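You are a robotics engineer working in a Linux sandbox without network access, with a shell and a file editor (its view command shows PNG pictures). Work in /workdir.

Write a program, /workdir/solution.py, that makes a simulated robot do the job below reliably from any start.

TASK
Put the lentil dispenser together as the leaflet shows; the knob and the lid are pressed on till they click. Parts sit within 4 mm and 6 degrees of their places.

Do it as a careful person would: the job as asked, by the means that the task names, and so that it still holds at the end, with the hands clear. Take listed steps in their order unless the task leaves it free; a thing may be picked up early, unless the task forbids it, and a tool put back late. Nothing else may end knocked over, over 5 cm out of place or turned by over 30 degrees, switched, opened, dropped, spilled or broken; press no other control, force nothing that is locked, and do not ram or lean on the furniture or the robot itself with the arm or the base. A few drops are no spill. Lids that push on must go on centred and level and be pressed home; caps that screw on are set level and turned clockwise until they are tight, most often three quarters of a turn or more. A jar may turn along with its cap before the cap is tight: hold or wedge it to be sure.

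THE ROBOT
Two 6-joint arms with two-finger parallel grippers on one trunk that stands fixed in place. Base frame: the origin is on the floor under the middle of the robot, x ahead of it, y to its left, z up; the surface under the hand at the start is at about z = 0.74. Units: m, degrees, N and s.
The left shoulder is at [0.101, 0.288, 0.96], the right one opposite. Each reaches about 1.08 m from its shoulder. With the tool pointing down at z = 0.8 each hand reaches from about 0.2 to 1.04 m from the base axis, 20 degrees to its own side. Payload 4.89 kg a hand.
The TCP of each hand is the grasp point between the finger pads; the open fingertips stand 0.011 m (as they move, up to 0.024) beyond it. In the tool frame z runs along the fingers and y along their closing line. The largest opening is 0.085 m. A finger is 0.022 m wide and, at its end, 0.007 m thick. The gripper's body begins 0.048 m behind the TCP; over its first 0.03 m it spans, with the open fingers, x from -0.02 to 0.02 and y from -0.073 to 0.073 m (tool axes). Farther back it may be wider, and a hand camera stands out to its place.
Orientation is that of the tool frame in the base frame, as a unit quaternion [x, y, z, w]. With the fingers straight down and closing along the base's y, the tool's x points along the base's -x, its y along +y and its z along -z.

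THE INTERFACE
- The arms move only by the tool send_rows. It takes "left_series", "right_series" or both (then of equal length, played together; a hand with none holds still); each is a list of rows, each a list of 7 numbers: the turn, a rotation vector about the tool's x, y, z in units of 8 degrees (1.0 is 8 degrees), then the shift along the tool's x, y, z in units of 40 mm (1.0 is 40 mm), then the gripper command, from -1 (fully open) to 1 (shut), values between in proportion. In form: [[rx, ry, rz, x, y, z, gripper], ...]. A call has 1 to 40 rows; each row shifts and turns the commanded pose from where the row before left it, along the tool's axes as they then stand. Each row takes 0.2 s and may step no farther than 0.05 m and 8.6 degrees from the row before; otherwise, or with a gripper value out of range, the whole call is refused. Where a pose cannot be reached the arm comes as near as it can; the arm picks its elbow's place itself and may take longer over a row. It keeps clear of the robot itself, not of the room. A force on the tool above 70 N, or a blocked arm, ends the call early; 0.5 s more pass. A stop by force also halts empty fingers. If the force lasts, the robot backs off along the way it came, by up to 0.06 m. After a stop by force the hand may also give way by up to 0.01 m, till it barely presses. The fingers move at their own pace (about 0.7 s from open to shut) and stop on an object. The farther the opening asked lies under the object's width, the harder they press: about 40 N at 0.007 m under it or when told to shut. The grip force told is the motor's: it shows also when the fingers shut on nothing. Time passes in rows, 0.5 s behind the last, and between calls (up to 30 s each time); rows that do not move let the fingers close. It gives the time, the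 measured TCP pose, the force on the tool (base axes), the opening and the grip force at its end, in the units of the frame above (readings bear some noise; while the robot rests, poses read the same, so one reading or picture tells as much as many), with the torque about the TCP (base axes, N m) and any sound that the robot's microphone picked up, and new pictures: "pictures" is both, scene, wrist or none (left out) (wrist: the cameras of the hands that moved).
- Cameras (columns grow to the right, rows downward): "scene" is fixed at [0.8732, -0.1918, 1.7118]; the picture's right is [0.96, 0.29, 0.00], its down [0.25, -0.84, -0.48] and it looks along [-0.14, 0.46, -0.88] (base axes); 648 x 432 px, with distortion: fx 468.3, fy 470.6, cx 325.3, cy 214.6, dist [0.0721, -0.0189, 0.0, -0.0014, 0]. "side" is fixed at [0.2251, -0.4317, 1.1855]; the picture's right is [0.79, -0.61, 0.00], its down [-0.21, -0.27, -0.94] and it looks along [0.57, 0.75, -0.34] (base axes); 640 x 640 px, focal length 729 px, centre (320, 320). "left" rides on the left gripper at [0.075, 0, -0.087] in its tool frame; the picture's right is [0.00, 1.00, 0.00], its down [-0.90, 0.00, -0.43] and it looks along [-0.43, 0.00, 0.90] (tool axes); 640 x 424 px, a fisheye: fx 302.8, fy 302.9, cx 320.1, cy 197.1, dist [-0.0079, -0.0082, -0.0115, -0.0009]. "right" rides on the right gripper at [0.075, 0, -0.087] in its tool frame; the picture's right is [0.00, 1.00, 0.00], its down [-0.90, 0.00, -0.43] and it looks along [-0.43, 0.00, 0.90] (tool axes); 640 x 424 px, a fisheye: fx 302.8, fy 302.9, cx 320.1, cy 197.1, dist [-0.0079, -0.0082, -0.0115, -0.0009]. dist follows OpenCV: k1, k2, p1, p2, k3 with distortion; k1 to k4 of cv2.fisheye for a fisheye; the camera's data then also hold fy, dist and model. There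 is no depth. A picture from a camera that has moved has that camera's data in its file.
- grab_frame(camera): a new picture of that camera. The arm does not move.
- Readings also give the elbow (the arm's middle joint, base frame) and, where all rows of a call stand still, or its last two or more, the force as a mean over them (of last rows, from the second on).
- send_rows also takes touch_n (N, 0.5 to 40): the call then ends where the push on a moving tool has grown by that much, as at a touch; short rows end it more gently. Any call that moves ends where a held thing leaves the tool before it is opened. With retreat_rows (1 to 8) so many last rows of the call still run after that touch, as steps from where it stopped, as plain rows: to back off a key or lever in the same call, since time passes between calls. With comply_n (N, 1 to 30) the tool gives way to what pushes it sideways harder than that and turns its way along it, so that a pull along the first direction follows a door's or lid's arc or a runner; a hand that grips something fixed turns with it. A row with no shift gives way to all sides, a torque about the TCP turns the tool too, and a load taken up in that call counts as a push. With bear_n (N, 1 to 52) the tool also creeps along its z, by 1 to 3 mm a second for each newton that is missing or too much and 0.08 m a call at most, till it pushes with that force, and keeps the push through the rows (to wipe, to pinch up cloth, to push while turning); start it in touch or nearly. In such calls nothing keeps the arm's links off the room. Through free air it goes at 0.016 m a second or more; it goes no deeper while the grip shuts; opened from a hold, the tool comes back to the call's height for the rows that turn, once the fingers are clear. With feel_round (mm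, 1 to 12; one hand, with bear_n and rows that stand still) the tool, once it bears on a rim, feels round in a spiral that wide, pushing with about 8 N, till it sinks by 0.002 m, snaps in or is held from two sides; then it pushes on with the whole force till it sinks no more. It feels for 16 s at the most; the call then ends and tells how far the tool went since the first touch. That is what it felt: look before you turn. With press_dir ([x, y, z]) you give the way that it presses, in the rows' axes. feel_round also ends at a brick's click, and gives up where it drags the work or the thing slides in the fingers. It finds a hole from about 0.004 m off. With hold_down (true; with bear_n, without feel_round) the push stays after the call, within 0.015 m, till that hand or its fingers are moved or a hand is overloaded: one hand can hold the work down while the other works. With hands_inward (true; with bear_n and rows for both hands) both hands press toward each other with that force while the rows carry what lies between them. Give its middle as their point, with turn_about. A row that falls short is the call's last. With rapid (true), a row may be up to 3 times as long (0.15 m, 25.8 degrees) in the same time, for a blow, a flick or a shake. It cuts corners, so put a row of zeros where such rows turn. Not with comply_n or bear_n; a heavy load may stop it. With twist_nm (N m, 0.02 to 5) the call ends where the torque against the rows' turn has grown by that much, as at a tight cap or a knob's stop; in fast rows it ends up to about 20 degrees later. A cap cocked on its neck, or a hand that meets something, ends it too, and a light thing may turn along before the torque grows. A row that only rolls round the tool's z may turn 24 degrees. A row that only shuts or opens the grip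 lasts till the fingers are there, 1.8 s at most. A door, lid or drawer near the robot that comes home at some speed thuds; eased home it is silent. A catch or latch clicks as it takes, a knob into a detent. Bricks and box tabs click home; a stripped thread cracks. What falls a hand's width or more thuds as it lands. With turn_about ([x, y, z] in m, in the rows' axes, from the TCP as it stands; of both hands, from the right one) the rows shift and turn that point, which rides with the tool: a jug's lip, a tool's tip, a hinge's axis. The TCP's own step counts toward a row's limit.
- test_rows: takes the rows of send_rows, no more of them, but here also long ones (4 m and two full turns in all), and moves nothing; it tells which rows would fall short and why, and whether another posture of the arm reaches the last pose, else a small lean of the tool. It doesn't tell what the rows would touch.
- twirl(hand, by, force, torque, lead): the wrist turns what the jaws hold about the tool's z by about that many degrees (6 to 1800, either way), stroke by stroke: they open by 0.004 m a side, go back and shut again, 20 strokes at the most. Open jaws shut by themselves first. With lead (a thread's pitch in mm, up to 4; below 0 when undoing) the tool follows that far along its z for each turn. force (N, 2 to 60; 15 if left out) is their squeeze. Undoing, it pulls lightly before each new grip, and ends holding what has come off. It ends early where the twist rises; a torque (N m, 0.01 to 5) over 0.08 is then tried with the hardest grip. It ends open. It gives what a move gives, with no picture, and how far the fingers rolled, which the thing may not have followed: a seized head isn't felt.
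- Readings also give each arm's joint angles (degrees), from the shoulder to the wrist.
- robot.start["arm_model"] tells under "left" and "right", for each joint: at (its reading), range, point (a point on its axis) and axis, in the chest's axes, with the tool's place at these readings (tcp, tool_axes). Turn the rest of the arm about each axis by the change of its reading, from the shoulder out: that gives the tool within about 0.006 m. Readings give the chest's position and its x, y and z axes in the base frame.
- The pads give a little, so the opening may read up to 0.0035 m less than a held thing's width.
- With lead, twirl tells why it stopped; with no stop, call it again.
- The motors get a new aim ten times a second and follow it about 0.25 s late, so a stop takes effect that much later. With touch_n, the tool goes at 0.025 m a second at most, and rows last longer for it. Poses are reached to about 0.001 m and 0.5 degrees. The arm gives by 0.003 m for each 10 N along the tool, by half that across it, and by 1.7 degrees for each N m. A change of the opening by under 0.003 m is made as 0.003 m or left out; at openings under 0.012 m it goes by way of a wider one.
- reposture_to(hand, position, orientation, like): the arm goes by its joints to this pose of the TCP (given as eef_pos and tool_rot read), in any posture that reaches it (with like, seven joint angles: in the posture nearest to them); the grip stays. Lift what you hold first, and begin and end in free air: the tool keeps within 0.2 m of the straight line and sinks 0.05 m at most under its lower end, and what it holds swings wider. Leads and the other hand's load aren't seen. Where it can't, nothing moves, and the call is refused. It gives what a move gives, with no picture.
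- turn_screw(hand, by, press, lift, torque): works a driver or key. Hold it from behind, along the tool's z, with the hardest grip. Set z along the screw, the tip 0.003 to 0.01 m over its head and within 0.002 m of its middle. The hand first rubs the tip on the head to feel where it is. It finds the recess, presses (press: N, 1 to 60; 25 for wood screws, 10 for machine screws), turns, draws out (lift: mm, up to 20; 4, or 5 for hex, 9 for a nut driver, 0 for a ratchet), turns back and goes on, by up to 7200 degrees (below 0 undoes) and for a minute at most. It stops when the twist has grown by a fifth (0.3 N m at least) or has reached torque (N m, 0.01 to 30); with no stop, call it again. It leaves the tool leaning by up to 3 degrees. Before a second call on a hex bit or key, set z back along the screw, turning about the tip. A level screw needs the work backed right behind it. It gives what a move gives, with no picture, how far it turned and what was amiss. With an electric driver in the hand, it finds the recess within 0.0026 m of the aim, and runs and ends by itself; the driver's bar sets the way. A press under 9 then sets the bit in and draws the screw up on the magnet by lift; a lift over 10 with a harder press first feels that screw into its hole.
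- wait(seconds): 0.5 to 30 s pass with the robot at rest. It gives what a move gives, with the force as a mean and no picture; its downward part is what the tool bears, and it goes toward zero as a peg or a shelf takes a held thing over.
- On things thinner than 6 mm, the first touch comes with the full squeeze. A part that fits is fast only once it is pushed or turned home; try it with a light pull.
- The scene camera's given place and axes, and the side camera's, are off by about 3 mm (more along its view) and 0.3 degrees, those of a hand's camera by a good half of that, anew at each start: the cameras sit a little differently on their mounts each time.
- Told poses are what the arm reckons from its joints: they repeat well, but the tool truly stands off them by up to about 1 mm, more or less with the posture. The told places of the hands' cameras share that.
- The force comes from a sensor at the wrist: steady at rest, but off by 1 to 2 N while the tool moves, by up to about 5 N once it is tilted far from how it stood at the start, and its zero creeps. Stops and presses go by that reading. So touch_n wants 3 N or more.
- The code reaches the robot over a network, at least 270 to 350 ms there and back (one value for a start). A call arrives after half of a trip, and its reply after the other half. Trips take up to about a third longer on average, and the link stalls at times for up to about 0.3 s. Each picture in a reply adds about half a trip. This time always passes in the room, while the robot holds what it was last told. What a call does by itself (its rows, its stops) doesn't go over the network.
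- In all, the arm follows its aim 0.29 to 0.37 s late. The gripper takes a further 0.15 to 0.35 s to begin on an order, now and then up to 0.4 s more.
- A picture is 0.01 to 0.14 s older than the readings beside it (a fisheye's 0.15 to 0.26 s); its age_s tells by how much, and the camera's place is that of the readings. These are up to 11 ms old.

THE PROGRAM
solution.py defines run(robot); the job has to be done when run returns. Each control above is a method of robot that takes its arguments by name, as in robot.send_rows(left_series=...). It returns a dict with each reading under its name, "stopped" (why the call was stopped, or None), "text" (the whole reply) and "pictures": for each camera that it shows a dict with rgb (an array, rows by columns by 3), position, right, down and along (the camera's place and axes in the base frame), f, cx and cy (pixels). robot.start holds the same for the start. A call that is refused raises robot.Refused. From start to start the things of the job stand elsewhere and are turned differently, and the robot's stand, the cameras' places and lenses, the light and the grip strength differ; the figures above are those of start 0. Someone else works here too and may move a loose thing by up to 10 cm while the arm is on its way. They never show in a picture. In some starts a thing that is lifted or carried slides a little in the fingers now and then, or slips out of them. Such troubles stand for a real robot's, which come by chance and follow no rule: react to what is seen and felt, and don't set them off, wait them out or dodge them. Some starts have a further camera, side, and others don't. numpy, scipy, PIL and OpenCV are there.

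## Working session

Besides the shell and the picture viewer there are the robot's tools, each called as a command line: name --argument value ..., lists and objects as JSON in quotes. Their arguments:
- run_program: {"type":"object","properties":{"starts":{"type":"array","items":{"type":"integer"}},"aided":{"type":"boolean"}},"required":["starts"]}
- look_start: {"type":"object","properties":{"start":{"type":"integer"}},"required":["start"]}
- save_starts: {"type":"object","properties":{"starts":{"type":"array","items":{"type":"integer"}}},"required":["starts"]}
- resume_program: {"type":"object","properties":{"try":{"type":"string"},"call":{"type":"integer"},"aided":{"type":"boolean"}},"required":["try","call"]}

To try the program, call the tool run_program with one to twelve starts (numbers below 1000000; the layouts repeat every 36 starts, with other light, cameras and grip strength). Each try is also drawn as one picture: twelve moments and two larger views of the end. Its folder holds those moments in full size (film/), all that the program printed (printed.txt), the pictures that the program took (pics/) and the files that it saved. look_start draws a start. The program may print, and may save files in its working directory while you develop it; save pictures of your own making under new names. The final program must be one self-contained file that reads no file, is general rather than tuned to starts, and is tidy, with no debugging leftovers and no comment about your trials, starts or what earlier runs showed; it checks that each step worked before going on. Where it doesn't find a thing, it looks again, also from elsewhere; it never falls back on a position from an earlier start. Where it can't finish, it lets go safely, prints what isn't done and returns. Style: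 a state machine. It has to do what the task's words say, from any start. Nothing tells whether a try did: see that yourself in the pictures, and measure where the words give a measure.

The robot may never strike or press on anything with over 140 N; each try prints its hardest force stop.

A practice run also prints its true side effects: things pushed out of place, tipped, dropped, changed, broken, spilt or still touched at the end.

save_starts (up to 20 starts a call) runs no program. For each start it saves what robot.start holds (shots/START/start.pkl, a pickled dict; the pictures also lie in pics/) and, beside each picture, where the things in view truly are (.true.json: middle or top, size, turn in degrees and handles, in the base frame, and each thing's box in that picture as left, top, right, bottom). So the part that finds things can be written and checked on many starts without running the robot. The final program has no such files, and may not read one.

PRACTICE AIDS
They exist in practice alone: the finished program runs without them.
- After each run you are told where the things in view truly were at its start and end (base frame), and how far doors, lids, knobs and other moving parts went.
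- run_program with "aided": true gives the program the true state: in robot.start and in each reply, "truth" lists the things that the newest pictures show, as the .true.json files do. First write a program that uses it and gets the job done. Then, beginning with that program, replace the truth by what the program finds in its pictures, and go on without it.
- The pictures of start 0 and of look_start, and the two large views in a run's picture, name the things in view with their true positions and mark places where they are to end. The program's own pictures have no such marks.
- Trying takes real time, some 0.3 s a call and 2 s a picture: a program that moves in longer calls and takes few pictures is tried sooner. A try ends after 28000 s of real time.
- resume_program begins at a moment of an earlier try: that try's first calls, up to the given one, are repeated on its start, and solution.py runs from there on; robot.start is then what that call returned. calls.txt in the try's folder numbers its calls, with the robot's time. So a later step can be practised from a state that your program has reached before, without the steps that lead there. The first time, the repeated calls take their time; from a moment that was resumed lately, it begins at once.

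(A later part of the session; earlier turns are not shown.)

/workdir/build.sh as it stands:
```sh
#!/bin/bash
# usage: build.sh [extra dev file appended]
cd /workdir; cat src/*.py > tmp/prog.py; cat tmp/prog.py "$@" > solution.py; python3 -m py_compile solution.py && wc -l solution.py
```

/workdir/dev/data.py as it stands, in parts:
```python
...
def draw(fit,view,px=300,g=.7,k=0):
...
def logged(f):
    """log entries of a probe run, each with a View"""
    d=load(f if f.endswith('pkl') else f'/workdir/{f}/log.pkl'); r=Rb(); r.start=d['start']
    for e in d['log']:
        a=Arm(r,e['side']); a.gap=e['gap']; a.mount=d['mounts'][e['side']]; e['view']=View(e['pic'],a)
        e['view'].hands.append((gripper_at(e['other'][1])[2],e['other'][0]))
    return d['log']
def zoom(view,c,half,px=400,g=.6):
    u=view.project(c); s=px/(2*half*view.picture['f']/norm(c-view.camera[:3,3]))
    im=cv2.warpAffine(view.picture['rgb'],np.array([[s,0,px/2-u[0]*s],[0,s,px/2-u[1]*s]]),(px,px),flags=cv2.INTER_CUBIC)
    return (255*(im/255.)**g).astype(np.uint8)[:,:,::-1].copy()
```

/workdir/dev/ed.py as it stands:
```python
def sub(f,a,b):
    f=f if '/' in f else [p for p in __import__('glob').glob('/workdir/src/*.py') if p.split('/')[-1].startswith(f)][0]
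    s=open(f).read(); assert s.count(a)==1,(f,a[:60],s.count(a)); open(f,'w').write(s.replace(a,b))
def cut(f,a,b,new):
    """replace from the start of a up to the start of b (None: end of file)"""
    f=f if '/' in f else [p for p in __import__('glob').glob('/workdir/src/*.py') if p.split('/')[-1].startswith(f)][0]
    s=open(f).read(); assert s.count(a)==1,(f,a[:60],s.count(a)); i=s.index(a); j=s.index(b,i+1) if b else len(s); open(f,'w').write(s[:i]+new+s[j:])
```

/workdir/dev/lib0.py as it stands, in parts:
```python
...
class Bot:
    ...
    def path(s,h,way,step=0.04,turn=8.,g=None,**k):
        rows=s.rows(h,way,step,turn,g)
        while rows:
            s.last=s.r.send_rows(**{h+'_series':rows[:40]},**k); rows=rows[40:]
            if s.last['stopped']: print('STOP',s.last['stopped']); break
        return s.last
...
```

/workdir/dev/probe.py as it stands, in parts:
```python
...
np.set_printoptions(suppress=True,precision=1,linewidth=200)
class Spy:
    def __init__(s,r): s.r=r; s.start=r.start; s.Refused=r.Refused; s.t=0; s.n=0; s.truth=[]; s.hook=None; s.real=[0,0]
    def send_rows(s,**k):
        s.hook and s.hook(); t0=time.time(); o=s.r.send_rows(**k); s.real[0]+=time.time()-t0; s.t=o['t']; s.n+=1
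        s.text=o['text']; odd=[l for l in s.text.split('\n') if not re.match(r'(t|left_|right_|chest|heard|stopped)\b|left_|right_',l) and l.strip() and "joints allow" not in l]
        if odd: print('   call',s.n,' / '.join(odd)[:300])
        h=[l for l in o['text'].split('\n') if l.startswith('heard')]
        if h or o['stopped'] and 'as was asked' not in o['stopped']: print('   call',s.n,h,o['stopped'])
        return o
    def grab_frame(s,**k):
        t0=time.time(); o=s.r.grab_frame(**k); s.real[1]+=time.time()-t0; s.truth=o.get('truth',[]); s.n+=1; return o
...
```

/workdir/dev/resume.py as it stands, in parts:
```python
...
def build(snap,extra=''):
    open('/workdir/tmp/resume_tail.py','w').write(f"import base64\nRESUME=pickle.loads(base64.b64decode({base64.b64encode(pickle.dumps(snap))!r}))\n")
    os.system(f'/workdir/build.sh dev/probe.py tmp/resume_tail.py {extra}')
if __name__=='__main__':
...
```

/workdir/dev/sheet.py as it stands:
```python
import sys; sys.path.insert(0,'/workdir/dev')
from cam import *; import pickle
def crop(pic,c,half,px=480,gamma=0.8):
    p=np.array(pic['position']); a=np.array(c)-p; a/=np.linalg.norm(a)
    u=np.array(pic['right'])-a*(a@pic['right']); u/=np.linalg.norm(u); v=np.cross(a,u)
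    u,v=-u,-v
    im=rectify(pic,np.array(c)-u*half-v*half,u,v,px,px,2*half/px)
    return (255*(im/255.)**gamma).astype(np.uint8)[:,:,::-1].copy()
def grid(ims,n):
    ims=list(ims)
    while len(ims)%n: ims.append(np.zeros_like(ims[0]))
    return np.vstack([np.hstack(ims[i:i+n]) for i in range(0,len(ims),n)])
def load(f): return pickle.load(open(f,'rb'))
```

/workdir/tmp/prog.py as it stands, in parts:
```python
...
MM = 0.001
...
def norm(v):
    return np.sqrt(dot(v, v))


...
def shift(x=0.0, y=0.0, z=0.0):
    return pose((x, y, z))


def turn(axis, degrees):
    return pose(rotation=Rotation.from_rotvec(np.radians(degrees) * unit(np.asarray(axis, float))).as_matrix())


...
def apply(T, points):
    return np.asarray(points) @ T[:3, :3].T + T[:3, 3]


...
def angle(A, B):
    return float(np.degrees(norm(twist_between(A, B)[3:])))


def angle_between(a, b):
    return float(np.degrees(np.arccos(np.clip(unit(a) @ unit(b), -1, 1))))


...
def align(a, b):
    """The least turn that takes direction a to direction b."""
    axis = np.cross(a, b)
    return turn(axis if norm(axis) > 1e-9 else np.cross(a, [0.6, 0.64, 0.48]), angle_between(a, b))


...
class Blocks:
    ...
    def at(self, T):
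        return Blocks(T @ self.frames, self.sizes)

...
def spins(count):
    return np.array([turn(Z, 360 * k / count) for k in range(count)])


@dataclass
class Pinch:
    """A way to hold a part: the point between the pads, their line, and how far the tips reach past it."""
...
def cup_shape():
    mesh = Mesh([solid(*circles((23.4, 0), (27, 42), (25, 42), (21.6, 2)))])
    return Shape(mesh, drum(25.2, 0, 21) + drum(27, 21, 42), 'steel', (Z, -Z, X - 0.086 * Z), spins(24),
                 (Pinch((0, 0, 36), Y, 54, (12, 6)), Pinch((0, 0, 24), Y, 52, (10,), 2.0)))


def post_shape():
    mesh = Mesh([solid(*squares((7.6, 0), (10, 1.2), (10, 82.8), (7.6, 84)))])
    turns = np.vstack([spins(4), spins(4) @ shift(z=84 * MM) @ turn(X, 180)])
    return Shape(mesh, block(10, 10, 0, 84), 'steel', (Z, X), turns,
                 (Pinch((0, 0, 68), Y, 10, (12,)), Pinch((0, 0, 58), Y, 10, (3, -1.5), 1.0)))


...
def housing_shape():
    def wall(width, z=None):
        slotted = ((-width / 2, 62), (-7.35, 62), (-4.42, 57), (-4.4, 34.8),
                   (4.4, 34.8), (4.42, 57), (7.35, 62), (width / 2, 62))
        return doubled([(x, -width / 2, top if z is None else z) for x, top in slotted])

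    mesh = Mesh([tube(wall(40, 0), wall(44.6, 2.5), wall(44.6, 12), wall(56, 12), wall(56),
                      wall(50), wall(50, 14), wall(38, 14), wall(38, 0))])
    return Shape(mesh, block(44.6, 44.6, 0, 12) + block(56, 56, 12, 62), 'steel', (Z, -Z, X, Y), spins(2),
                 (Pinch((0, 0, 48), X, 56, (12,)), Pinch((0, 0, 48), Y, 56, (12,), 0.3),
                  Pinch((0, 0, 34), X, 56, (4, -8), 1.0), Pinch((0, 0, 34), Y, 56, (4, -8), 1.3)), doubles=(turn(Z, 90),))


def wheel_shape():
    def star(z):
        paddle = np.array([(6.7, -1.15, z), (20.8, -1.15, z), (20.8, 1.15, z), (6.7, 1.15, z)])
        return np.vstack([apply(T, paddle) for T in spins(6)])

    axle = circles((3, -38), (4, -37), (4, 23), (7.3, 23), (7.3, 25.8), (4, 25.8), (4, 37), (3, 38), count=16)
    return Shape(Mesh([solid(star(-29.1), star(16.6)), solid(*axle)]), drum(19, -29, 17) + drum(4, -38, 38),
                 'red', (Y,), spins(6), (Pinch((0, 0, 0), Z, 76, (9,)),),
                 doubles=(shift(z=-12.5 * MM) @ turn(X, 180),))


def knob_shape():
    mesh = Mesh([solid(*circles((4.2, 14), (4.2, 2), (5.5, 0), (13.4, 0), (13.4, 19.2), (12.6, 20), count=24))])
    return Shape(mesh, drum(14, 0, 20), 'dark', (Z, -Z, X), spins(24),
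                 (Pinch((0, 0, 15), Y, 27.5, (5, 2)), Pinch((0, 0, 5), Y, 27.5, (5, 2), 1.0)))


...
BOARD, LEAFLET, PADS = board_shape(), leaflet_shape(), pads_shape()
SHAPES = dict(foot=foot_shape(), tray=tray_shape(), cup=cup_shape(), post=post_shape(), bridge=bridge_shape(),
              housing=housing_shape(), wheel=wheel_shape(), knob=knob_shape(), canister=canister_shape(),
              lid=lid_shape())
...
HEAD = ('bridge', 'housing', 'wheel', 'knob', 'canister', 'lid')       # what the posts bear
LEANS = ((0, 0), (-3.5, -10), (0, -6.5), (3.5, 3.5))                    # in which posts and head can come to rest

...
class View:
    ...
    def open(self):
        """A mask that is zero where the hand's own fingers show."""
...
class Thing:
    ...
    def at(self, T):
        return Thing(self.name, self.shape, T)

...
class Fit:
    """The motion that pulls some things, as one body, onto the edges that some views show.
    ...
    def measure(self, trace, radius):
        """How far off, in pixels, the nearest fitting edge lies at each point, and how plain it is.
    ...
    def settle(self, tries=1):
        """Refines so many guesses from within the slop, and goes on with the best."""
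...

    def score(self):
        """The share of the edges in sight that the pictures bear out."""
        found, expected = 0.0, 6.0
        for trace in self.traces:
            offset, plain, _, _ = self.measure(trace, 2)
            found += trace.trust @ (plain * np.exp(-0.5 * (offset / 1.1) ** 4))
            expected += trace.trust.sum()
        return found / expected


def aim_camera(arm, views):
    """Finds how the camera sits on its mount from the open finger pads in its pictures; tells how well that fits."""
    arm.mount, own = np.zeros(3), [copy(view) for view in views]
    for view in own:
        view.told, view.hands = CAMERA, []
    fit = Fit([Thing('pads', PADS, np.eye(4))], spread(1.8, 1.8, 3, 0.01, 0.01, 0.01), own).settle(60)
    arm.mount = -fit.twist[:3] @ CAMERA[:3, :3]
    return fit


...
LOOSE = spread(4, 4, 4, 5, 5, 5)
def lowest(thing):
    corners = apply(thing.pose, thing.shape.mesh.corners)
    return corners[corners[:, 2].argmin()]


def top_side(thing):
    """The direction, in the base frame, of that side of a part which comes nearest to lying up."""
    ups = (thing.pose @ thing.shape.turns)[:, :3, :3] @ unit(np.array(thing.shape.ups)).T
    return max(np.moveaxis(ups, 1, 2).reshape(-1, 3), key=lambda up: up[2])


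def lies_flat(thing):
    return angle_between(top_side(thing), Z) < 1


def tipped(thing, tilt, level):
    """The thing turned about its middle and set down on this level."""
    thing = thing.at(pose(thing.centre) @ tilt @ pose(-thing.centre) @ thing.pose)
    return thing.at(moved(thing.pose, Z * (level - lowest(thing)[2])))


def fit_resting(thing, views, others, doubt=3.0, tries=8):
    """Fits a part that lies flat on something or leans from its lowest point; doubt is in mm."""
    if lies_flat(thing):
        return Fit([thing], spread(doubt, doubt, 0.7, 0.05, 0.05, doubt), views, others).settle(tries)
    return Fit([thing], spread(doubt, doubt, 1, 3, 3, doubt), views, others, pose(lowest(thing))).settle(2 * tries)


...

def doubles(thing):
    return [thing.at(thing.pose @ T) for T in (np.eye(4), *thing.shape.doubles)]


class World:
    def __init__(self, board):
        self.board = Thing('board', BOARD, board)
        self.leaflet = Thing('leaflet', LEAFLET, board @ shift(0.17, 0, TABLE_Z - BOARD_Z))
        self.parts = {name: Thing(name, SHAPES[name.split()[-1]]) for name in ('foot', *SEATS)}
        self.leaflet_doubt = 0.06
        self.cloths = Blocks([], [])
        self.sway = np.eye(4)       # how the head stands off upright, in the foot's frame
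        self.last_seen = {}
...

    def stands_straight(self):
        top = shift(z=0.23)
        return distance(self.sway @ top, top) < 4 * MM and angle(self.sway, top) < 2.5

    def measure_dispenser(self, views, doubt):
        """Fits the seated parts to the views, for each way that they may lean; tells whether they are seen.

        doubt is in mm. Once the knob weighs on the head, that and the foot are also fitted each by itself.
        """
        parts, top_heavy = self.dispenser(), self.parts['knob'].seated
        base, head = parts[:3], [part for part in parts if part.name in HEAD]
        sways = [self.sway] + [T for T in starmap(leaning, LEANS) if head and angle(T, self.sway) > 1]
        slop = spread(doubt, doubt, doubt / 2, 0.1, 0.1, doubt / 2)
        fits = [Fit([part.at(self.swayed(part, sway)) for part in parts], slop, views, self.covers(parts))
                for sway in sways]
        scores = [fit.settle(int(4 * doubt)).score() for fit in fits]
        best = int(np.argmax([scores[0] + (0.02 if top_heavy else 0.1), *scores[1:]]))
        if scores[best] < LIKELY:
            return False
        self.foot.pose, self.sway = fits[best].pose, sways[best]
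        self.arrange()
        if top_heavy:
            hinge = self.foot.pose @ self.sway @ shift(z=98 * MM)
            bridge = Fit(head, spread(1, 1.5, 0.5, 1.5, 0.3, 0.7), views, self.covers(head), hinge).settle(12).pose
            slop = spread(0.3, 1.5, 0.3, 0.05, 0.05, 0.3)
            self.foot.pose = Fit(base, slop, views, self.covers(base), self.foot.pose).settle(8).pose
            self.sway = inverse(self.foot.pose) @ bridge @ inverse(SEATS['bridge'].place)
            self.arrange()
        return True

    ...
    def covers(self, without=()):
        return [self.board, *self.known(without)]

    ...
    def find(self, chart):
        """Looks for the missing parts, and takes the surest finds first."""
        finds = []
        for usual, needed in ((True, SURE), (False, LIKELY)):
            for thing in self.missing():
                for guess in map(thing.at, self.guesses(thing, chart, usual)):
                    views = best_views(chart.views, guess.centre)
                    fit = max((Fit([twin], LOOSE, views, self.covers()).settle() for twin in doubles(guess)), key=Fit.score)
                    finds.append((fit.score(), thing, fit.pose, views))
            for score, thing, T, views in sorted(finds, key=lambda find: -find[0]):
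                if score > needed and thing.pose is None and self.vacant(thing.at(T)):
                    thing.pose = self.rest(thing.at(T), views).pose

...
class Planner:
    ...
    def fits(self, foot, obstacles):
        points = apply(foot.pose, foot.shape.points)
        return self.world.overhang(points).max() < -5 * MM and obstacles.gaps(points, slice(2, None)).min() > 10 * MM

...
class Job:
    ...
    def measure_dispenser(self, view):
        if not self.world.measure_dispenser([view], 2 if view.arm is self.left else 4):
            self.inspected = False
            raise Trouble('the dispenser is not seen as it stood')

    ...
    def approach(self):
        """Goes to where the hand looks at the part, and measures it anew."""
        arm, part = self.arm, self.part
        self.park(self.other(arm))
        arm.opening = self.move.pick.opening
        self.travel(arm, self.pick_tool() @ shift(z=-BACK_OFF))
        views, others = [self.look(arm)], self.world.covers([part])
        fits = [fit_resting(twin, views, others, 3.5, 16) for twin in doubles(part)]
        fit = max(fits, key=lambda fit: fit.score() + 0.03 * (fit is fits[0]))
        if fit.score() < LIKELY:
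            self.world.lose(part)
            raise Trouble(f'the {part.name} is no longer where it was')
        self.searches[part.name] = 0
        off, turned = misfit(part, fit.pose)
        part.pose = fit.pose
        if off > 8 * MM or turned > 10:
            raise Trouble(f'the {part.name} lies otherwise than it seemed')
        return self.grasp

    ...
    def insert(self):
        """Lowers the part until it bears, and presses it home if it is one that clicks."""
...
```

View /workdir/runs/025_start1/film.png

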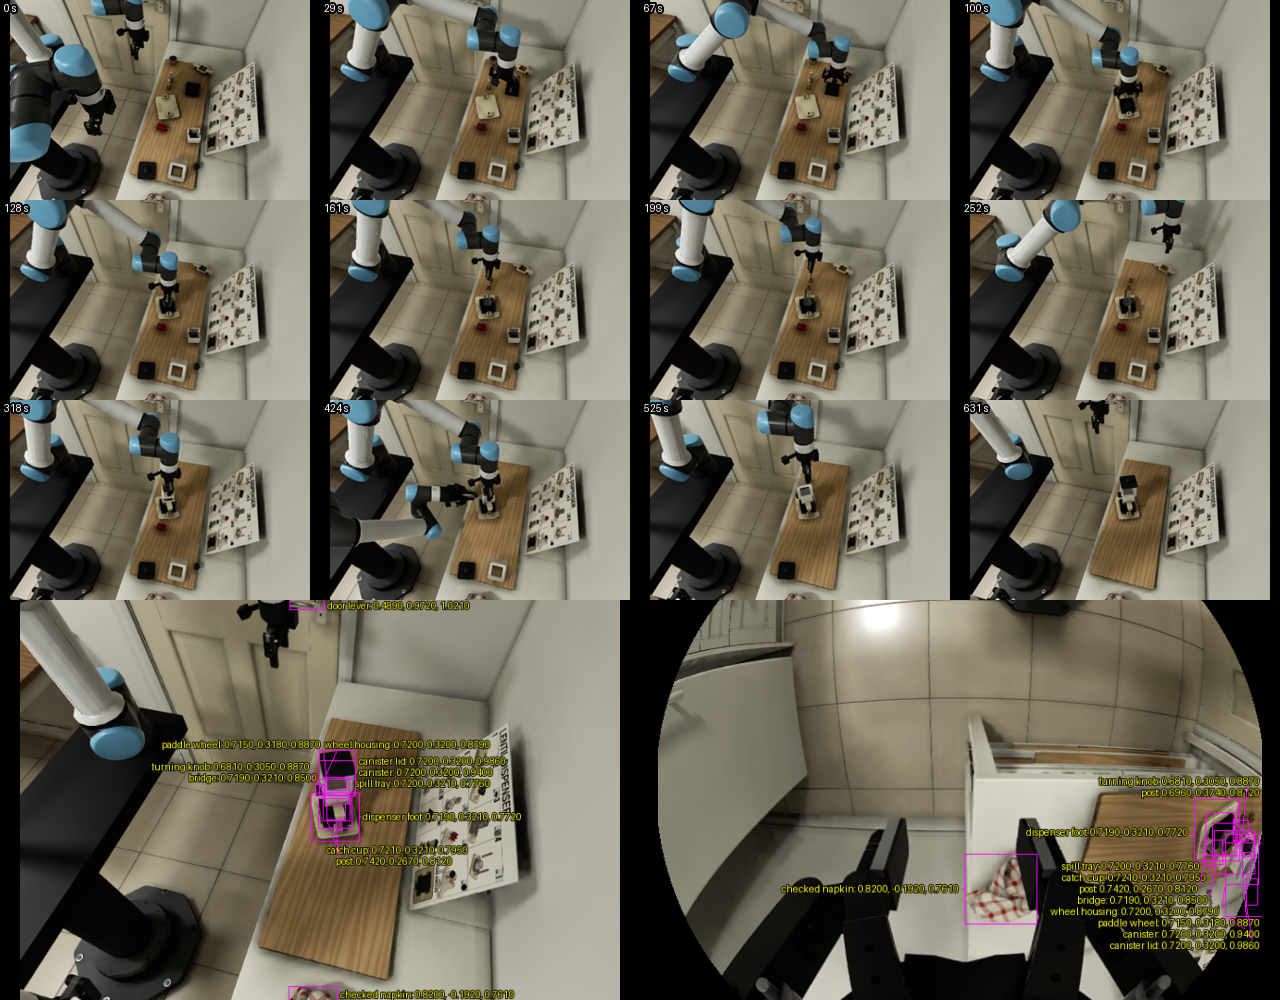

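```bash
cd /workdir; cat > tmp/t3.py <<'E'
import sys; sys.path[:0]=['/workdir/dev']
from data import *
L=logged('runs/025_start9'); ims=[]; ims2=[]
for e in L:
    if e['name']=='cup' and e['state'] in('approach','grasp','aim','check') :
        P=e['after'].get('cup') if 'after' in e else None
        P=P if P is not None else e['poses']['cup']
        th=Thing('cup',SHAPES['cup'],P); f=Fit([th],LOOSE,[e['view']])
        print(e['n'],e['state'],round(f.score(),2),round(angle_between(P[:3,2],Z)))
        ims.append(draw(f,e['view'],260)); ims2.append(zoom(e['view'],th.centre,.04,260))
cv2.imwrite('tmp/v.png',np.vstack([np.hstack(ims[:5]),np.hstack(ims2[:5]),np.hstack(ims[5:10]),np.hstack(ims2[5:10])]))
E
python3 tmp/t3.py
```

```text
62 approach 0.36 180
68 grasp 0.31 180
74 aim 0.0 180
76 aim 0.41 92
80 aim 0.84 95
89 check 0.48 95
91 approach 0.11 95
103 approach 0.42 95
109 grasp 0.38 95
118 aim 0.51 94
126 check 0.36 95
128 approach 0.19 95
178 approach 0.16 95
```

View /workdir/tmp/v.png

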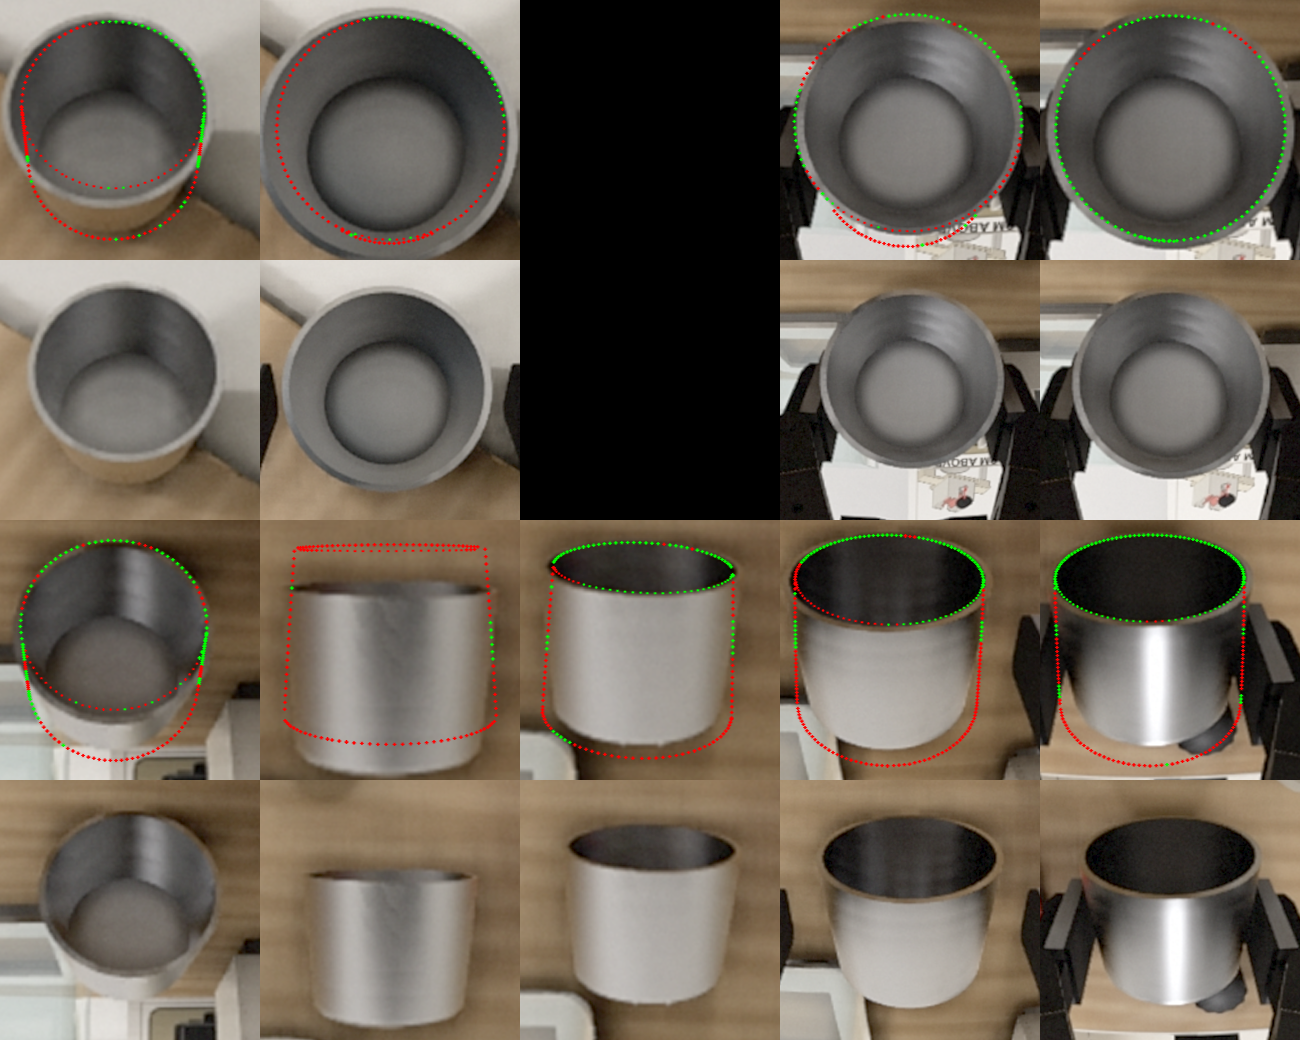

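```bash
cd /workdir; python3 - <<'E'
import sys; sys.path.insert(0,'dev')
from ed import *
cut('d',"    def score(self):","def aim_camera(",'''    def tally(self):
        """How many of the edge points in sight the pictures bear out, and how many there are."""
        found, expected = 0.0, 0.0
        for trace in self.traces:
            offset, plain, _, _ = self.measure(trace, 2)
            found += trace.trust @ (plain * np.exp(-0.5 * (offset / 1.1) ** 4))
            expected += trace.trust.sum()
        return found, expected

    def score(self):
        found, expected = self.tally()
        return found / (expected + 6)

    def evidence(self):
        """For comparing poses of one thing: unlike the score, it does not favour those that show few edges."""
        found, expected = self.tally()
        return found - 0.3 * expected


''')
sub('b',"""(Pinch((0, 0, 36), Y, 54, (12, 6)), Pinch((0, 0, 24), Y, 52, (10,), 2.0)))""","""(Pinch((0, 0, 36), Y, 54, (12, 6)), Pinch((0, 0, 24), Y, 52, (10,), 2.0)), (flip(21),))""")
sub('b',"""Pinch((0, 0, 5), Y, 27.5, (5, 2), 1.0)))""","""Pinch((0, 0, 5), Y, 27.5, (5, 2), 1.0)), (flip(10),))""")
sub('b',"""(Pinch((0, 0, 0), Z, 76, (9,)),),
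                 doubles=(shift(z=-12.5 * MM) @ turn(X, 180),))""","""(Pinch((0, 0, 0), Z, 76, (9,)),), (flip(-6.25),))""")
sub('b',"spins(4) @ shift(z=84 * MM) @ turn(X, 180)]","spins(4) @ flip(42)]")
sub('b',"Y, 56, (4, -8), 1.3)), doubles=(turn(Z, 90),))","Y, 56, (4, -8), 1.3)), (turn(Z, 90),))")
sub('b',"""@dataclass
class Pinch:""","""def flip(height):
    \"\"\"Turning a part end for end about this height.\"\"\"
    return shift(z=2 * height * MM) @ turn(X, 180)


@dataclass
class Pinch:""")
cut('e',"def doubles(thing):","class World:",'''def doubles(thing):
    """The thing, and the same in the poses that it could be mistaken in."""
    twins = [thing.at(thing.pose @ T) for T in thing.shape.doubles]
    if lies_flat(thing):
        twins = [tipped(twin, align(top_side(twin), Z), lowest(thing)[2]) for twin in twins]
    return [thing, *twins]


''')
E
./build.sh; cat > tmp/t4.py <<'E'
import sys; sys.path[:0]=['/workdir/dev']
from data import *
for r in sys.argv[1:]:
  for e in logged('runs/'+r):
    if e['name'] in('cup','housing','wheel','knob') and e['state'] in('approach','grasp') or e['name']=='cup' and e['state']=='check':
        P=e.get('after',{}).get(e['name']); P=P if P is not None else e['poses'][e['name']]
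        th=Thing(e['name'],SHAPES[e['name']],P); fs=[fit_resting(t,[e['view']],[Thing('board',BOARD,e['board'])],3.5,16) for t in doubles(th)]
        print(r,e['n'],e['state'],e['name'],[(round(f.score(),2),round(f.evidence())) for f in fs])
E
python3 tmp/t4.py 025_start9 025_start1 017_start24 | sed 's/np.float64//g'
```

```text
2101 solution.py
025_start9 62 approach cup [((0.39), 15), ((0.59), 54)]
025_start9 68 grasp cup [((0.3), 2), ((0.77), 104)]
025_start9 89 check cup [((0.49), 34), ((0.39), 21)]
025_start9 91 approach cup [((0.27), -3), ((0.28), -1)]
025_start9 103 approach cup [((0.42), 20), ((0.41), 23)]
025_start9 109 grasp cup [((0.39), 19), ((0.37), 19)]
025_start9 126 check cup [((0.38), 13), ((0.36), 14)]
025_start9 128 approach cup [((0.3), 1), ((0.35), 7)]
025_start9 178 approach cup [((0.23), -10), ((0.31), 2)]
025_start1 47 approach cup [((0.58), 55), ((0.41), 18)]
025_start1 53 grasp cup [((0.63), 93), ((0.38), 18)]
025_start1 71 check cup [((0.56), 51), ((0.37), 12)]
025_start1 155 approach housing [((0.77), 176), ((0.65), 121)]
025_start1 158 grasp housing [((0.74), 180), ((0.63), 113)]
025_start1 174 approach wheel [((0.67), 98), ((0.57), 71)]
025_start1 177 grasp wheel [((0.63), 101), ((0.56), 76)]
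025_start1 194 approach knob [((0.74), 40), ((0.66), 22)]
025_start1 198 grasp knob [((0.58), 36), ((0.48), 20)]
017_start24 50 approach cup [((0.79), 95), ((0.43), 21)]
017_start24 53 grasp cup [((0.78), 131), ((0.44), 31)]
017_start24 69 check cup [((0.51), 42), ((0.47), 27)]
017_start24 147 approach housing [((0.77), 185), ((0.64), 121)]
017_start24 150 grasp housing [((0.76), 190), ((0.65), 117)]
017_start24 169 approach wheel [((0.68), 98), ((0.59), 77)]
017_start24 175 grasp wheel [((0.67), 112), ((0.61), 85)]
017_start24 195 approach knob [((0.74), 43), ((0.68), 25)]
017_start24 198 grasp knob [((0.58), 29), ((0.61), 25)]
017_start24 238 approach knob [((0.24), -4), ((0.28), 0)]
```

```bash
cd /workdir; python3 - <<'E'
import sys; sys.path.insert(0,'dev')
from ed import *
sub('e',"""class World:""",'''def likeliest(fits):
    """Of the fits of a thing's doubles; the first has the benefit of the doubt."""
    return max(fits, key=lambda fit: fit.evidence() + 5 * (fit is fits[0]))


class World:''')
sub('e',"fit = max((Fit([twin], LOOSE, views, self.covers()).settle() for twin in doubles(guess)), key=Fit.score)","fit = likeliest([Fit([twin], LOOSE, views, self.covers()).settle() for twin in doubles(guess)])")
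sub('g',"""        fits = [fit_resting(twin, views, others, 3.5, 16) for twin in doubles(part)]
        fit = max(fits, key=lambda fit: fit.score() + 0.03 * (fit is fits[0]))
""","""        fit = likeliest([fit_resting(twin, views, others, 3.5, 16) for twin in doubles(part)])
""")
E
./build.sh; cat dev/t_find.py; (python3 dev/t_find.py 0 > tmp/f0.txt & python3 dev/t_find.py 1 > tmp/f1.txt; wait); cat tmp/f0.txt tmp/f1.txt | cut -c1-250
```

```text
2105 solution.py
import sys; sys.path[:0]=['/workdir/dev']
from data import *
np.set_printoptions(suppress=True)
for f in sorted(glob.glob('/workdir/runs/01[34]*/survey.pkl'))[int(sys.argv[1])::2]:
    r,A,B,V,T=survey(f); t0=time.time()
    for a in A: aim_camera(a,[v for v in V if v.arm is a][:3])
    W=World(B); t1=time.time(); W.measure_furniture(View(r.start['pictures']['scene']),V[3:]); t2=time.time(); ch=Chart(V,W.board.pose); W.mark_cloth(ch); W.find(ch); t3=time.time()
    b=[t for t in T if 'board' in t['name']][0]; l=[t for t in T if 'leaflet' in t['name']]
    print(f[14:26],'t %.1f %.1f %.1f'%(t1-t0,t2-t1,t3-t2),'board',((W.board.pose[:2,3]-b['centre'][:2])*1e3).round(1),'leaf',W.leaflet_doubt,(W.cloths.sizes[:,:2]*2).round(2),(W.cloths.frames[:,:2,3]).round(2),[t['centre'][:2] for t in T if 'napk' in t['name']][:1],[((W.leaflet.pose[:2,3]-t['centre'][:2])*1e3).round() for t in l[:1]])
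    out=''
    for p in W.parts.values():
        if p.pose is None: out+=f' {p.name}:MISSING'; continue
        e=error(p,T); sc=Fit([p],LOOSE,best_views(V,p.centre),W.covers([p])).score()
        out+=f' {p.name[:3]} {sc:.2f}'+(' !'+str(e.round(1)) if norm(e[:3])>4 or abs(e[3])>5 or abs(e[4]-e[5])>3 else '')
    print(out)
013_start0/s t 1.5 0.9 10.4 board [-0.5 -2.4] leaf 0.005 [[0.12 0.18]] [[ 0.81 -0.18]] [[0.82, -0.192]] [array([-102.,   -4.])]
 foo 0.81 tra 0.76 cup 0.68 fir 0.72 sec 0.59 bri 0.68 hou 0.69 whe 0.66 kno 0.69 ![ 1.9 -5.2 -0.1  0.   0.   0. ] can 0.85 ![ 0.8 -4.2 -0.3  0.1  0.   0. ] lid 0.77
013_start17/ t 1.5 0.9 11.2 board [-1.4  0.6] leaf 0.005 [[0.11 0.19]] [[ 0.86 -0.17]] [[0.87, -0.192]] [array([-98.,  -7.])]
 foo 0.68 tra 0.65 cup 0.47 fir 0.63 sec 0.54 bri 0.63 hou 0.74 whe 0.57 kno 0.68 ![ -0.6  -1.9  -0.    0.    0.  180. ] can 0.75 lid 0.94
014_start40/ t 1.5 1.2 8.6 board [-1.5  2.1] leaf 0.005 [[0.11 0.21]] [[ 0.86 -0.18]] [[0.87, -0.192]] [array([-97.,  -0.])]
 foo 0.79 tra 0.78 cup 0.67 fir 0.67 sec 0.62 bri 0.72 hou 0.67 whe 0.63 kno 0.82 can 0.81 lid 0.87
014_start48/ t 1.6 1.0 10.3 board [-0.5  0.1] leaf 0.005 [[0.11 0.21]] [[ 0.81 -0.18]] [[0.82, -0.192]] [array([-113.,  -26.])]
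 foo 0.74 tra 0.66 cup 0.56 fir 0.70 sec 0.60 bri 0.66 hou 0.67 whe 0.64 kno 0.58 can 0.81 lid 0.80
014_start57/ t 1.5 1.0 8.0 board [-1.   1.1] leaf 0.005 [[0.12 0.21]] [[ 0.81 -0.07]] [[0.82, -0.092]] [array([-94.,   1.])]
 foo 0.81 tra 0.72 cup 0.51 fir 0.65 sec 0.62 bri 0.64 hou 0.66 whe 0.59 kno 0.60 can 0.77 lid 0.74
014_start65/ t 1.7 1.0 10.5 board [-1.2 -1. ] leaf 0.005 [[0.12 0.2 ]] [[ 0.82 -0.18]] [[0.82, -0.192]] [array([-105.,   -1.])]
 foo 0.68 tra 0.66 cup 0.42 fir 0.54 sec 0.53 bri 0.55 hou 0.68 whe 0.58 kno 0.59 can 0.77 lid 0.79
013_start15/ t 1.5 0.9 10.6 board [ 0.1 -0. ] leaf 0.005 [[0.11 0.2 ]] [[ 0.82 -0.18]] [[0.82, -0.192]] [array([-97.,   0.])]
 foo 0.76 tra 0.69 cup 0.55 fir 0.67 sec 0.62 bri 0.67 hou 0.62 ![ -1.3  -0.9  -0.1 -73.6  90.   90. ] whe 0.64 kno 0.72 can 0.83 lid 0.83
013_start26/ t 1.4 0.9 9.2 board [-1.3 -0.8] leaf 0.005 [[0.12 0.2 ]] [[ 0.81 -0.18]] [[0.82, -0.192]] [array([-99.,   7.])]
 foo 0.70 tra 0.68 cup 0.50 fir 0.72 sec 0.59 bri 0.67 hou 0.71 whe 0.65 kno 0.70 can 0.80 lid 0.59
014_start44/ t 1.5 1.0 8.3 board [-1.8 -1.7] leaf 0.005 [[0.14 0.19]] [[ 0.91 -0.17]] [[0.92, -0.192]] [array([-97.,  -2.])]
 foo 0.84 tra 0.78 cup 0.57 fir 0.67 sec 0.58 bri 0.66 hou 0.73 whe 0.55 kno 0.66 can 0.76 lid 0.69
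014_start56/ t 1.5 1.0 7.5 board [ 2.4 -0.4] leaf 0.005 [[0.11 0.18]] [[ 0.81 -0.17]] [[0.82, -0.192]] [array([-94.,   4.])]
 foo 0.73 tra 0.92 cup 0.53 fir 0.63 sec 0.57 bri 0.68 hou 0.62 whe 0.59 kno 0.68 can 0.82 lid 0.80
014_start60/ t 1.5 1.0 10.3 board [-2.4 -0.4] leaf 0.005 [[0.12 0.2 ]] [[ 0.82 -0.18]] [[0.82, -0.192]] [array([-102.,    1.])]
 foo 0.79 tra 0.69 cup 0.71 fir 0.64 sec 0.55 bri 0.73 hou 0.57 whe 0.66 kno 0.77 ![ 1.4  3.9 -0.1  0.   0.   0. ] can 0.81 lid 0.92
014_start71/ t 1.6 1.1 11.2 board [-0.6 -1.1] leaf 0.005 [[0.13 0.18]] [[ 0.91 -0.17]] [[0.92, -0.192]] [array([-98., -10.])]
 foo 0.76 tra 0.84 cup 0.57 fir 0.69 sec 0.53 bri 0.70 hou 0.68 whe 0.65 kno 0.71 can 0.75 lid 0.82
```

```bash
cd /workdir; python3 - <<'E'
import sys; sys.path.insert(0,'dev')
from ed import *
sub('b',"LEANS = ((0, 0), (-3.5, -10), (0, -6.5), (3.5, 3.5))                    # in which posts and head can come to rest","LEANS = ((0, 0), (-3, -3), (-3.5, -10), (0, -6.5), (3.5, 3.5))          # in which posts and head can come to rest")
sub('e',"if head and angle(T, self.sway) > 1]","if head and norm(self.swing(T)) > 3 * MM]")
cut('e',"    def stands_straight(self):","    def measure_dispenser(",'''    def swing(self, sway):
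        """How far the top of the dispenser goes from the present sway to another."""
        return apply(sway - self.sway, 0.23 * Z)

    def stands_straight(self):
        return norm(self.swing(np.eye(4))) < 4 * MM and angle(self.sway, np.eye(4)) < 2.5

''')
sub('dev/probe.py',"class Spy:","""_print=print; TRACE=open('trace.txt','w')
def print(*a):
    _print(*a,file=TRACE,flush=True); t=str(a[0])
    if not(t[:1] in '[ ' or t.endswith('in its place')): _print(*a)
class Spy:""")
E
./build.sh dev/probe.py
```

```text
2193 solution.py
```

run_program --starts '[17,15,0,26]' --aided true

```text
start 17: the program ran to its end; ended at 753 s after 394 calls; force stops 0; side effects: none; picture: runs/026_start17/film.png
truly, at the start (base frame, m): dispenser foot middle [0.85, 0.341, 0.772], turned 2.0 degrees; spill tray middle [0.889, 0.48, 0.762], turned -90.0 degrees; catch cup middle [0.754, 0.626, 0.777], turned 150.0 degrees; post middle [0.749, 0.455, 0.798], turned -90.0 degrees; post middle [0.749, 0.515, 0.798], turned -90.0 degrees; bridge middle [0.916, 0.655, 0.766], turned -13.0 degrees; wheel housing middle [0.863, 0.154, 0.787], turned -144.0 degrees; paddle wheel middle [0.763, 0.185, 0.775], turned -90.0 degrees; canister middle [0.941, 0.021, 0.794], turned -10.0 degrees; turning knob middle [0.719, -0.126, 0.75], turned 39.0 degrees; canister lid middle [0.816, -0.021, 0.769], turned -80.0 degrees; dispenser board middle [0.824, 0.32, 0.758], turned -90.0 degrees
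truly, at the end (base frame, m): dispenser foot middle [0.829, 0.32, 0.772], turned -18.0 degrees; spill tray middle [0.828, 0.32, 0.776], turned 162.0 degrees; catch cup middle [0.827, 0.321, 0.795], turned 118.0 degrees; post middle [0.773, 0.338, 0.812], turned -108.0 degrees; post middle [0.884, 0.302, 0.812], turned -108.0 degrees; bridge middle [0.828, 0.321, 0.85], turned -18.0 degrees; wheel housing middle [0.827, 0.32, 0.879], turned -18.0 degrees; paddle wheel middle [0.826, 0.316, 0.887], turned -18.0 degrees; canister middle [0.941, 0.021, 0.794], turned -10.0 degrees; turning knob middle [0.808, 0.248, 0.77], turned 165.0 degrees; canister lid middle [0.816, -0.021, 0.769], turned -80.0 degrees; door lever middle [0.539, 0.972, 1.021], turned to -0.0 degrees (shut 0.0, open 40.0)
truly, parts that move: door lever turns from 0 (shut) to 40 (open) degrees: -0 at the start, -0 to -0 on the way, -0 at the end
approach: the cup lies otherwise than it seemed
the first post stopped 24.3 mm short
insert: the left hand fell short of its aim
carry: the left hand did not get where it was sent
check: the first post is not seen where it should be
approach: the wheel is no longer where it was
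the wheel stopped -2.1 mm short
the wheel stopped -2.0 mm short
the wheel stopped -2.2 mm short
the wheel stopped -2.1 mm short
the wheel stopped 17.6 mm short
the knob stopped -9.3 mm short
aim: the knob cannot be put in as it lies in the hand
set_aside: there is no room to put the knob down
finish: the right hand did not get where it was sent
Not done: the knob, the canister, the lid.
real s 1027 rows/pics [886.  75.] cpu 52 setbacks {'cup': 1, 'first post': 3, 'wheel': 1, 'knob': 3}

start 15: the program ran to its end; ended at 530 s after 297 calls; force stops 0; side effects: none; picture: runs/026_start15/film.png
truly, at the start (base frame, m): dispenser foot middle [0.785, 0.346, 0.772], turned -3.0 degrees; spill tray middle [0.839, 0.48, 0.762], turned -90.0 degrees; catch cup middle [0.73, 0.648, 0.777], turned -40.0 degrees; post middle [0.699, 0.455, 0.798], turned -90.0 degrees; post middle [0.699, 0.515, 0.798], turned -90.0 degrees; bridge middle [0.893, 0.701, 0.759], turned -156.0 degrees; wheel housing middle [0.98, -0.02, 0.768], turned -161.0 degrees; paddle wheel middle [0.713, 0.185, 0.775], turned -90.0 degrees; canister middle [0.801, 0.071, 0.794], turned 95.0 degrees; turning knob middle [0.887, 0.078, 0.766], turned 88.0 degrees; canister lid middle [0.696, 0.03, 0.769], turned -73.0 degrees; checked napkin middle [0.82, -0.192, 0.761], its own corners [[0.827, -0.147, 0.741], [0.717, -0.17, 0.742], [0.845, -0.2, 0.78], [0.909, -0.246, 0.741]], 27% lying open
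truly, at the end (base frame, m): dispenser foot middle [0.786, 0.345, 0.772], turned -13.0 degrees; spill tray middle [0.786, 0.346, 0.776], turned 168.0 degrees; catch cup middle [0.787, 0.345, 0.795], turned -67.0 degrees; post middle [0.729, 0.358, 0.812], turned -103.0 degrees; post middle [0.843, 0.333, 0.812], turned -103.0 degrees; bridge middle [0.786, 0.345, 0.85], turned 167.0 degrees; wheel housing middle [0.686, 0.258, 0.784], turned -163.0 degrees; paddle wheel middle [0.713, 0.185, 0.775], turned -90.0 degrees; canister middle [0.801, 0.071, 0.794], turned 95.0 degrees; turning knob middle [0.887, 0.078, 0.766], turned 88.0 degrees; canister lid middle [0.696, 0.03, 0.769], turned -73.0 degrees; door lever middle [0.489, 0.972, 1.021], turned to -0.0 degrees (shut 0.0, open 40.0); checked napkin middle [0.82, -0.192, 0.761], its own corners [[0.827, -0.147, 0.741], [0.717, -0.17, 0.742], [0.845, -0.2, 0.78], [0.909, -0.246, 0.741]], 27% lying open
truly, parts that move: door lever turns from 0 (shut) to 40 (open) degrees: -0 at the start, -0 to -0 on the way, -0 at the end
grasp: the part left the fingers
grasp: the hand met something on its way to the housing
grasp: the hand met something on its way to the housing
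grasp: the hand met something on its way to the housing
grasp: the hand met something on its way to the housing
grasp: the hand met something on its way to the housing
grasp: the hand met something on its way to the housing
grasp: the hand met something on its way to the housing
grasp: the hand met something on its way to the housing
Not done: the housing, the wheel, the knob, the canister, the lid.
real s 633 rows/pics [530.  50.] cpu 38 setbacks {'bridge': 1, 'housing': 8}

start 0: the program ran to its end; ended at 598 s after 309 calls; force stops 0; side effects: none; picture: runs/026_start0/film.png
truly, at the start (base frame, m): dispenser foot middle [0.718, 0.304, 0.772], turned 87.0 degrees; spill tray middle [0.839, 0.48, 0.762], turned -90.0 degrees; catch cup middle [0.939, 0.582, 0.77], turned 113.0 degrees; post middle [0.699, 0.455, 0.798], turned -90.0 degrees; post middle [0.699, 0.515, 0.798], turned -90.0 degrees; bridge middle [0.855, 0.714, 0.759], turned -13.0 degrees; wheel housing middle [0.894, 0.176, 0.787], turned 110.0 degrees; paddle wheel middle [0.713, 0.185, 0.775], turned -90.0 degrees; canister middle [0.898, 0.011, 0.794], turned 58.0 degrees; turning knob middle [0.648, 0.092, 0.766], turned -94.0 degrees; canister lid middle [0.745, -0.038, 0.769], turned 175.0 degrees; checked napkin middle [0.82, -0.192, 0.761], its own corners [[0.827, -0.147, 0.741], [0.717, -0.17, 0.742], [0.845, -0.2, 0.78], [0.909, -0.246, 0.741]], 27% lying open; dispenser board middle [0.774, 0.32, 0.758], turned -90.0 degrees
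truly, at the end (base frame, m): dispenser foot middle [0.718, 0.304, 0.772], turned 87.0 degrees; spill tray middle [0.718, 0.303, 0.776], turned -93.0 degrees; catch cup middle [0.718, 0.303, 0.795], turned 115.0 degrees; post middle [0.721, 0.361, 0.812], turned -93.0 degrees; post middle [0.715, 0.246, 0.812], turned -93.0 degrees; bridge middle [0.718, 0.303, 0.85], turned 87.0 degrees; wheel housing middle [0.718, 0.303, 0.879], turned 87.0 degrees; paddle wheel middle [0.713, 0.304, 0.887], turned -93.0 degrees; canister middle [0.718, 0.302, 0.94], turned 87.0 degrees; turning knob middle [0.677, 0.305, 0.887], turned -93.0 degrees; canister lid middle [0.718, 0.302, 0.986], turned -93.0 degrees; door lever middle [0.489, 0.972, 1.021], turned to -0.0 degrees (shut 0.0, open 40.0); checked napkin middle [0.82, -0.192, 0.761], its own corners [[0.827, -0.147, 0.741], [0.717, -0.17, 0.742], [0.845, -0.2, 0.78], [0.909, -0.246, 0.741]], 27% lying open
truly, parts that move: door lever turns from 0 (shut) to 40 (open) degrees: -0 at the start, -0 to -0 on the way, -0 at the end
The dispenser is put together.
real s 780 rows/pics [652.  62.] cpu 53 setbacks {}

start 26: the program ran to its end; ended at 390 s after 182 calls; force stops 0; side effects: none; picture: runs/026_start26/film.png
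truly, at the start (base frame, m): dispenser foot middle [0.774, 0.32, 0.772], turned -90.0 degrees; spill tray middle [0.839, 0.48, 0.762], turned -90.0 degrees; catch cup middle [0.757, 0.689, 0.777], turned -109.0 degrees; post middle [0.699, 0.455, 0.798], turned -90.0 degrees; post middle [0.699, 0.515, 0.798], turned -90.0 degrees; bridge middle [0.813, 0.593, 0.766], turned -178.0 degrees; wheel housing middle [0.661, 0.306, 0.787], turned -173.0 degrees; paddle wheel middle [0.713, 0.185, 0.775], turned -90.0 degrees; canister middle [0.902, 0.005, 0.794], turned -93.0 degrees; turning knob middle [0.746, 0.089, 0.766], turned -160.0 degrees; canister lid middle [0.672, -0.074, 0.766], turned -89.0 degrees; door middle [0.2, 0.972, 0.999], turned to 0.0 degrees (shut 0.0, open 100.0); door lever middle [0.489, 0.972, 1.021], turned to -0.0 degrees (shut 0.0, open 40.0)
truly, at the end (base frame, m): dispenser foot middle [0.773, 0.318, 0.772], turned -80.0 degrees; spill tray middle [0.726, 0.62, 0.775], turned 82.0 degrees; catch cup middle [0.757, 0.69, 0.777], turned -109.0 degrees; post middle [0.699, 0.455, 0.798], turned -90.0 degrees; post middle [0.699, 0.515, 0.798], turned -90.0 degrees; bridge middle [0.814, 0.59, 0.766], turned -178.0 degrees; wheel housing middle [0.661, 0.306, 0.787], turned -173.0 degrees; paddle wheel middle [0.713, 0.185, 0.775], turned -90.0 degrees; canister middle [0.902, 0.005, 0.794], turned -93.0 degrees; turning knob middle [0.746, 0.089, 0.766], turned -160.0 degrees; canister lid middle [0.843, 0.466, 0.769], turned 45.0 degrees; door lever middle [0.489, 0.972, 1.021], turned to -0.0 degrees (shut 0.0, open 40.0); checked napkin middle [0.82, -0.192, 0.761], its own corners [[0.827, -0.147, 0.741], [0.717, -0.17,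 0.742], [0.845, -0.2, 0.78], [0.909, -0.246, 0.741]], 27% lying open
truly, parts that move: door turns from 0 (shut) to 100 (open) degrees: 0 at the start, 0 to 0 on the way, 0 at the end; door lever turns from 0 (shut) to 40 (open) degrees: -0 at the start, -0 to -0 on the way, -0 at the end
grasp: the fingers did not close squarely on the tray
approach: the tray is no longer where it was
approach: the tray is no longer where it was
approach: the lid is no longer where it was
grasp: the fingers did not close squarely on the lid
approach: the tray is no longer where it was
choose: the tray is not found
Not done: the tray, the cup, the first post, the second post, the bridge, the housing, the wheel, the knob, the canister, the lid.
real s 433 rows/pics [332.  53.] cpu 36 setbacks {'tray': 5, 'lid': 2}
```

```bash
cd /workdir; cut -c1-210 runs/026_start26/trace.txt
```

```text
[20 t41] survey missing [] cpu12
[20 t41] choose foot left final=True lean 0/0 open 46 c0.0
[22 t60] approach 76 foot[-0.4 -0.8 -1.2] y-90 t0
[32 t77] grasp 70 foot[-0.  -0.7 -1.5] y-90 t0 gap22.1 w14.0
[34 t79] aim 72 72 foot[ 0.7  0.  -1. ] y-81 t1 slip[-0.2 -0.1  1.1 -0.6  0.7  0.3]
     press 1.4:0/1 -0.0:2/1 -1.3:6/3 -1.3:13/1 -1.3:22/1 -1.2:3/2 lat [-1.2  0.3 -1.2]
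[45 t96] check 73 foot[-0.6 -0.8 -1.2] y-80 t0 tw[-1.1 -1.  -0.3  0.   0.   0. ]
[45 t96] choose tray left final=True lean 0/0 open 85 c0.6
[47 t101] approach 88 tray[ 0.8 -1.4 -0.6] y-90 t0
grasp: the fingers did not close squarely on the tray
[52 t111] grasp 81 tray[ 0.3 -0.7 -1.3] y-90 t0 gap0.0 w14.0
[56 t123] choose tray left final=True lean 0/0 open 85 c0.6
approach: the tray is no longer where it was
[58 t125] approach 5 
[66 t142] search missing ['tray']
[86 t187] search missing [] cpu5
[86 t187] choose lid left final=False lean 11/15 open 48 c0.9
   call 87 ['heard: thud'] None
[88 t198] approach 91 lid[ 0.   1.  -1.7] y-89 t25
[95 t211] grasp 83 lid[-0.   0.7 -3.5] y-89 t25 gap23.9 w0.9
[97 t216] aim 82 83 lid[ 0.6  0.3 -2.3] y0 t2 cani[-1.5 -0.2 -0.7] y-93 t0 slip[-0.2  0.1 -0.6 -0.2 -0.5  0.3]
     press -1.8:1/0 -1.9:4/0 -1.8:1/1 lat [ 0.6 -0.4 -1.8]
[108 t234] check 61 lid[-1.5  0.3 -0.3] y1 t0 cani[-1.5 -0.2 -0.7] y-93 t0 tw[-1.  -0.6 -0.8 -0.   0.   2. ]
[108 t234] choose tray left final=True lean 7/0 open 85 c0.9
approach: the tray is no longer where it was
[110 t238] approach 6 
[132 t287] search missing [] cpu4
[132 t287] choose lid left final=False lean 0/0 open 48 c1.1
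approach: the lid is no longer where it was
[134 t297] approach 0 
[142 t312] search missing []
[142 t312] choose lid left final=False lean 5/0 open 48 c0.1
[144 t318] approach 69 lid[-1.2  2.4 13.1] y1 t0
grasp: the fingers did not close squarely on the lid
[149 t328] grasp 57 lid[-2.9  3.9  9. ] y1 t0 gap0.0 w0.9
[153 t335] choose lid left final=False lean 2/0 open 48 c0.0
[155 t338] approach 71 lid[-1.2  4.3  7.3] y1 t0
[165 t356] grasp 51 lid[-1.2  3.8  6.9] y1 t0 gap22.5 w1.6
[169 t363] aim 44 75 86 86 lid[ 1.4 -0.2 -2.7] y45 t1 cani[-1.5 -0.2 -0.7] y-93 t0 slip[-2.6 -0.3  9.7  0.7 -1.9  0.3]
     press -3.0:2/0 -3.1:6/2 -3.0:2/1 lat [ 0.2  0.1 -3. ]
[177 t376] check 67 lid[ 0.  -0.9  0.1] y45 t0 cani[-1.5 -0.2 -0.7] y-93 t0 tw[ 0.1  0.3 -0.4 -0.   0.  -0.4]
[177 t376] choose tray left final=False lean 0/0 open 85 c0.4
approach: the tray is no longer where it was
[179 t381] approach 16 
choose: the tray is not found
Not done: the tray, the cup, the first post, the second post, the bridge, the housing, the wheel, the knob, the canister, the lid.
real s 433 rows/pics [332.  53.] cpu 36 setbacks {'tray': 5, 'lid': 2}
```

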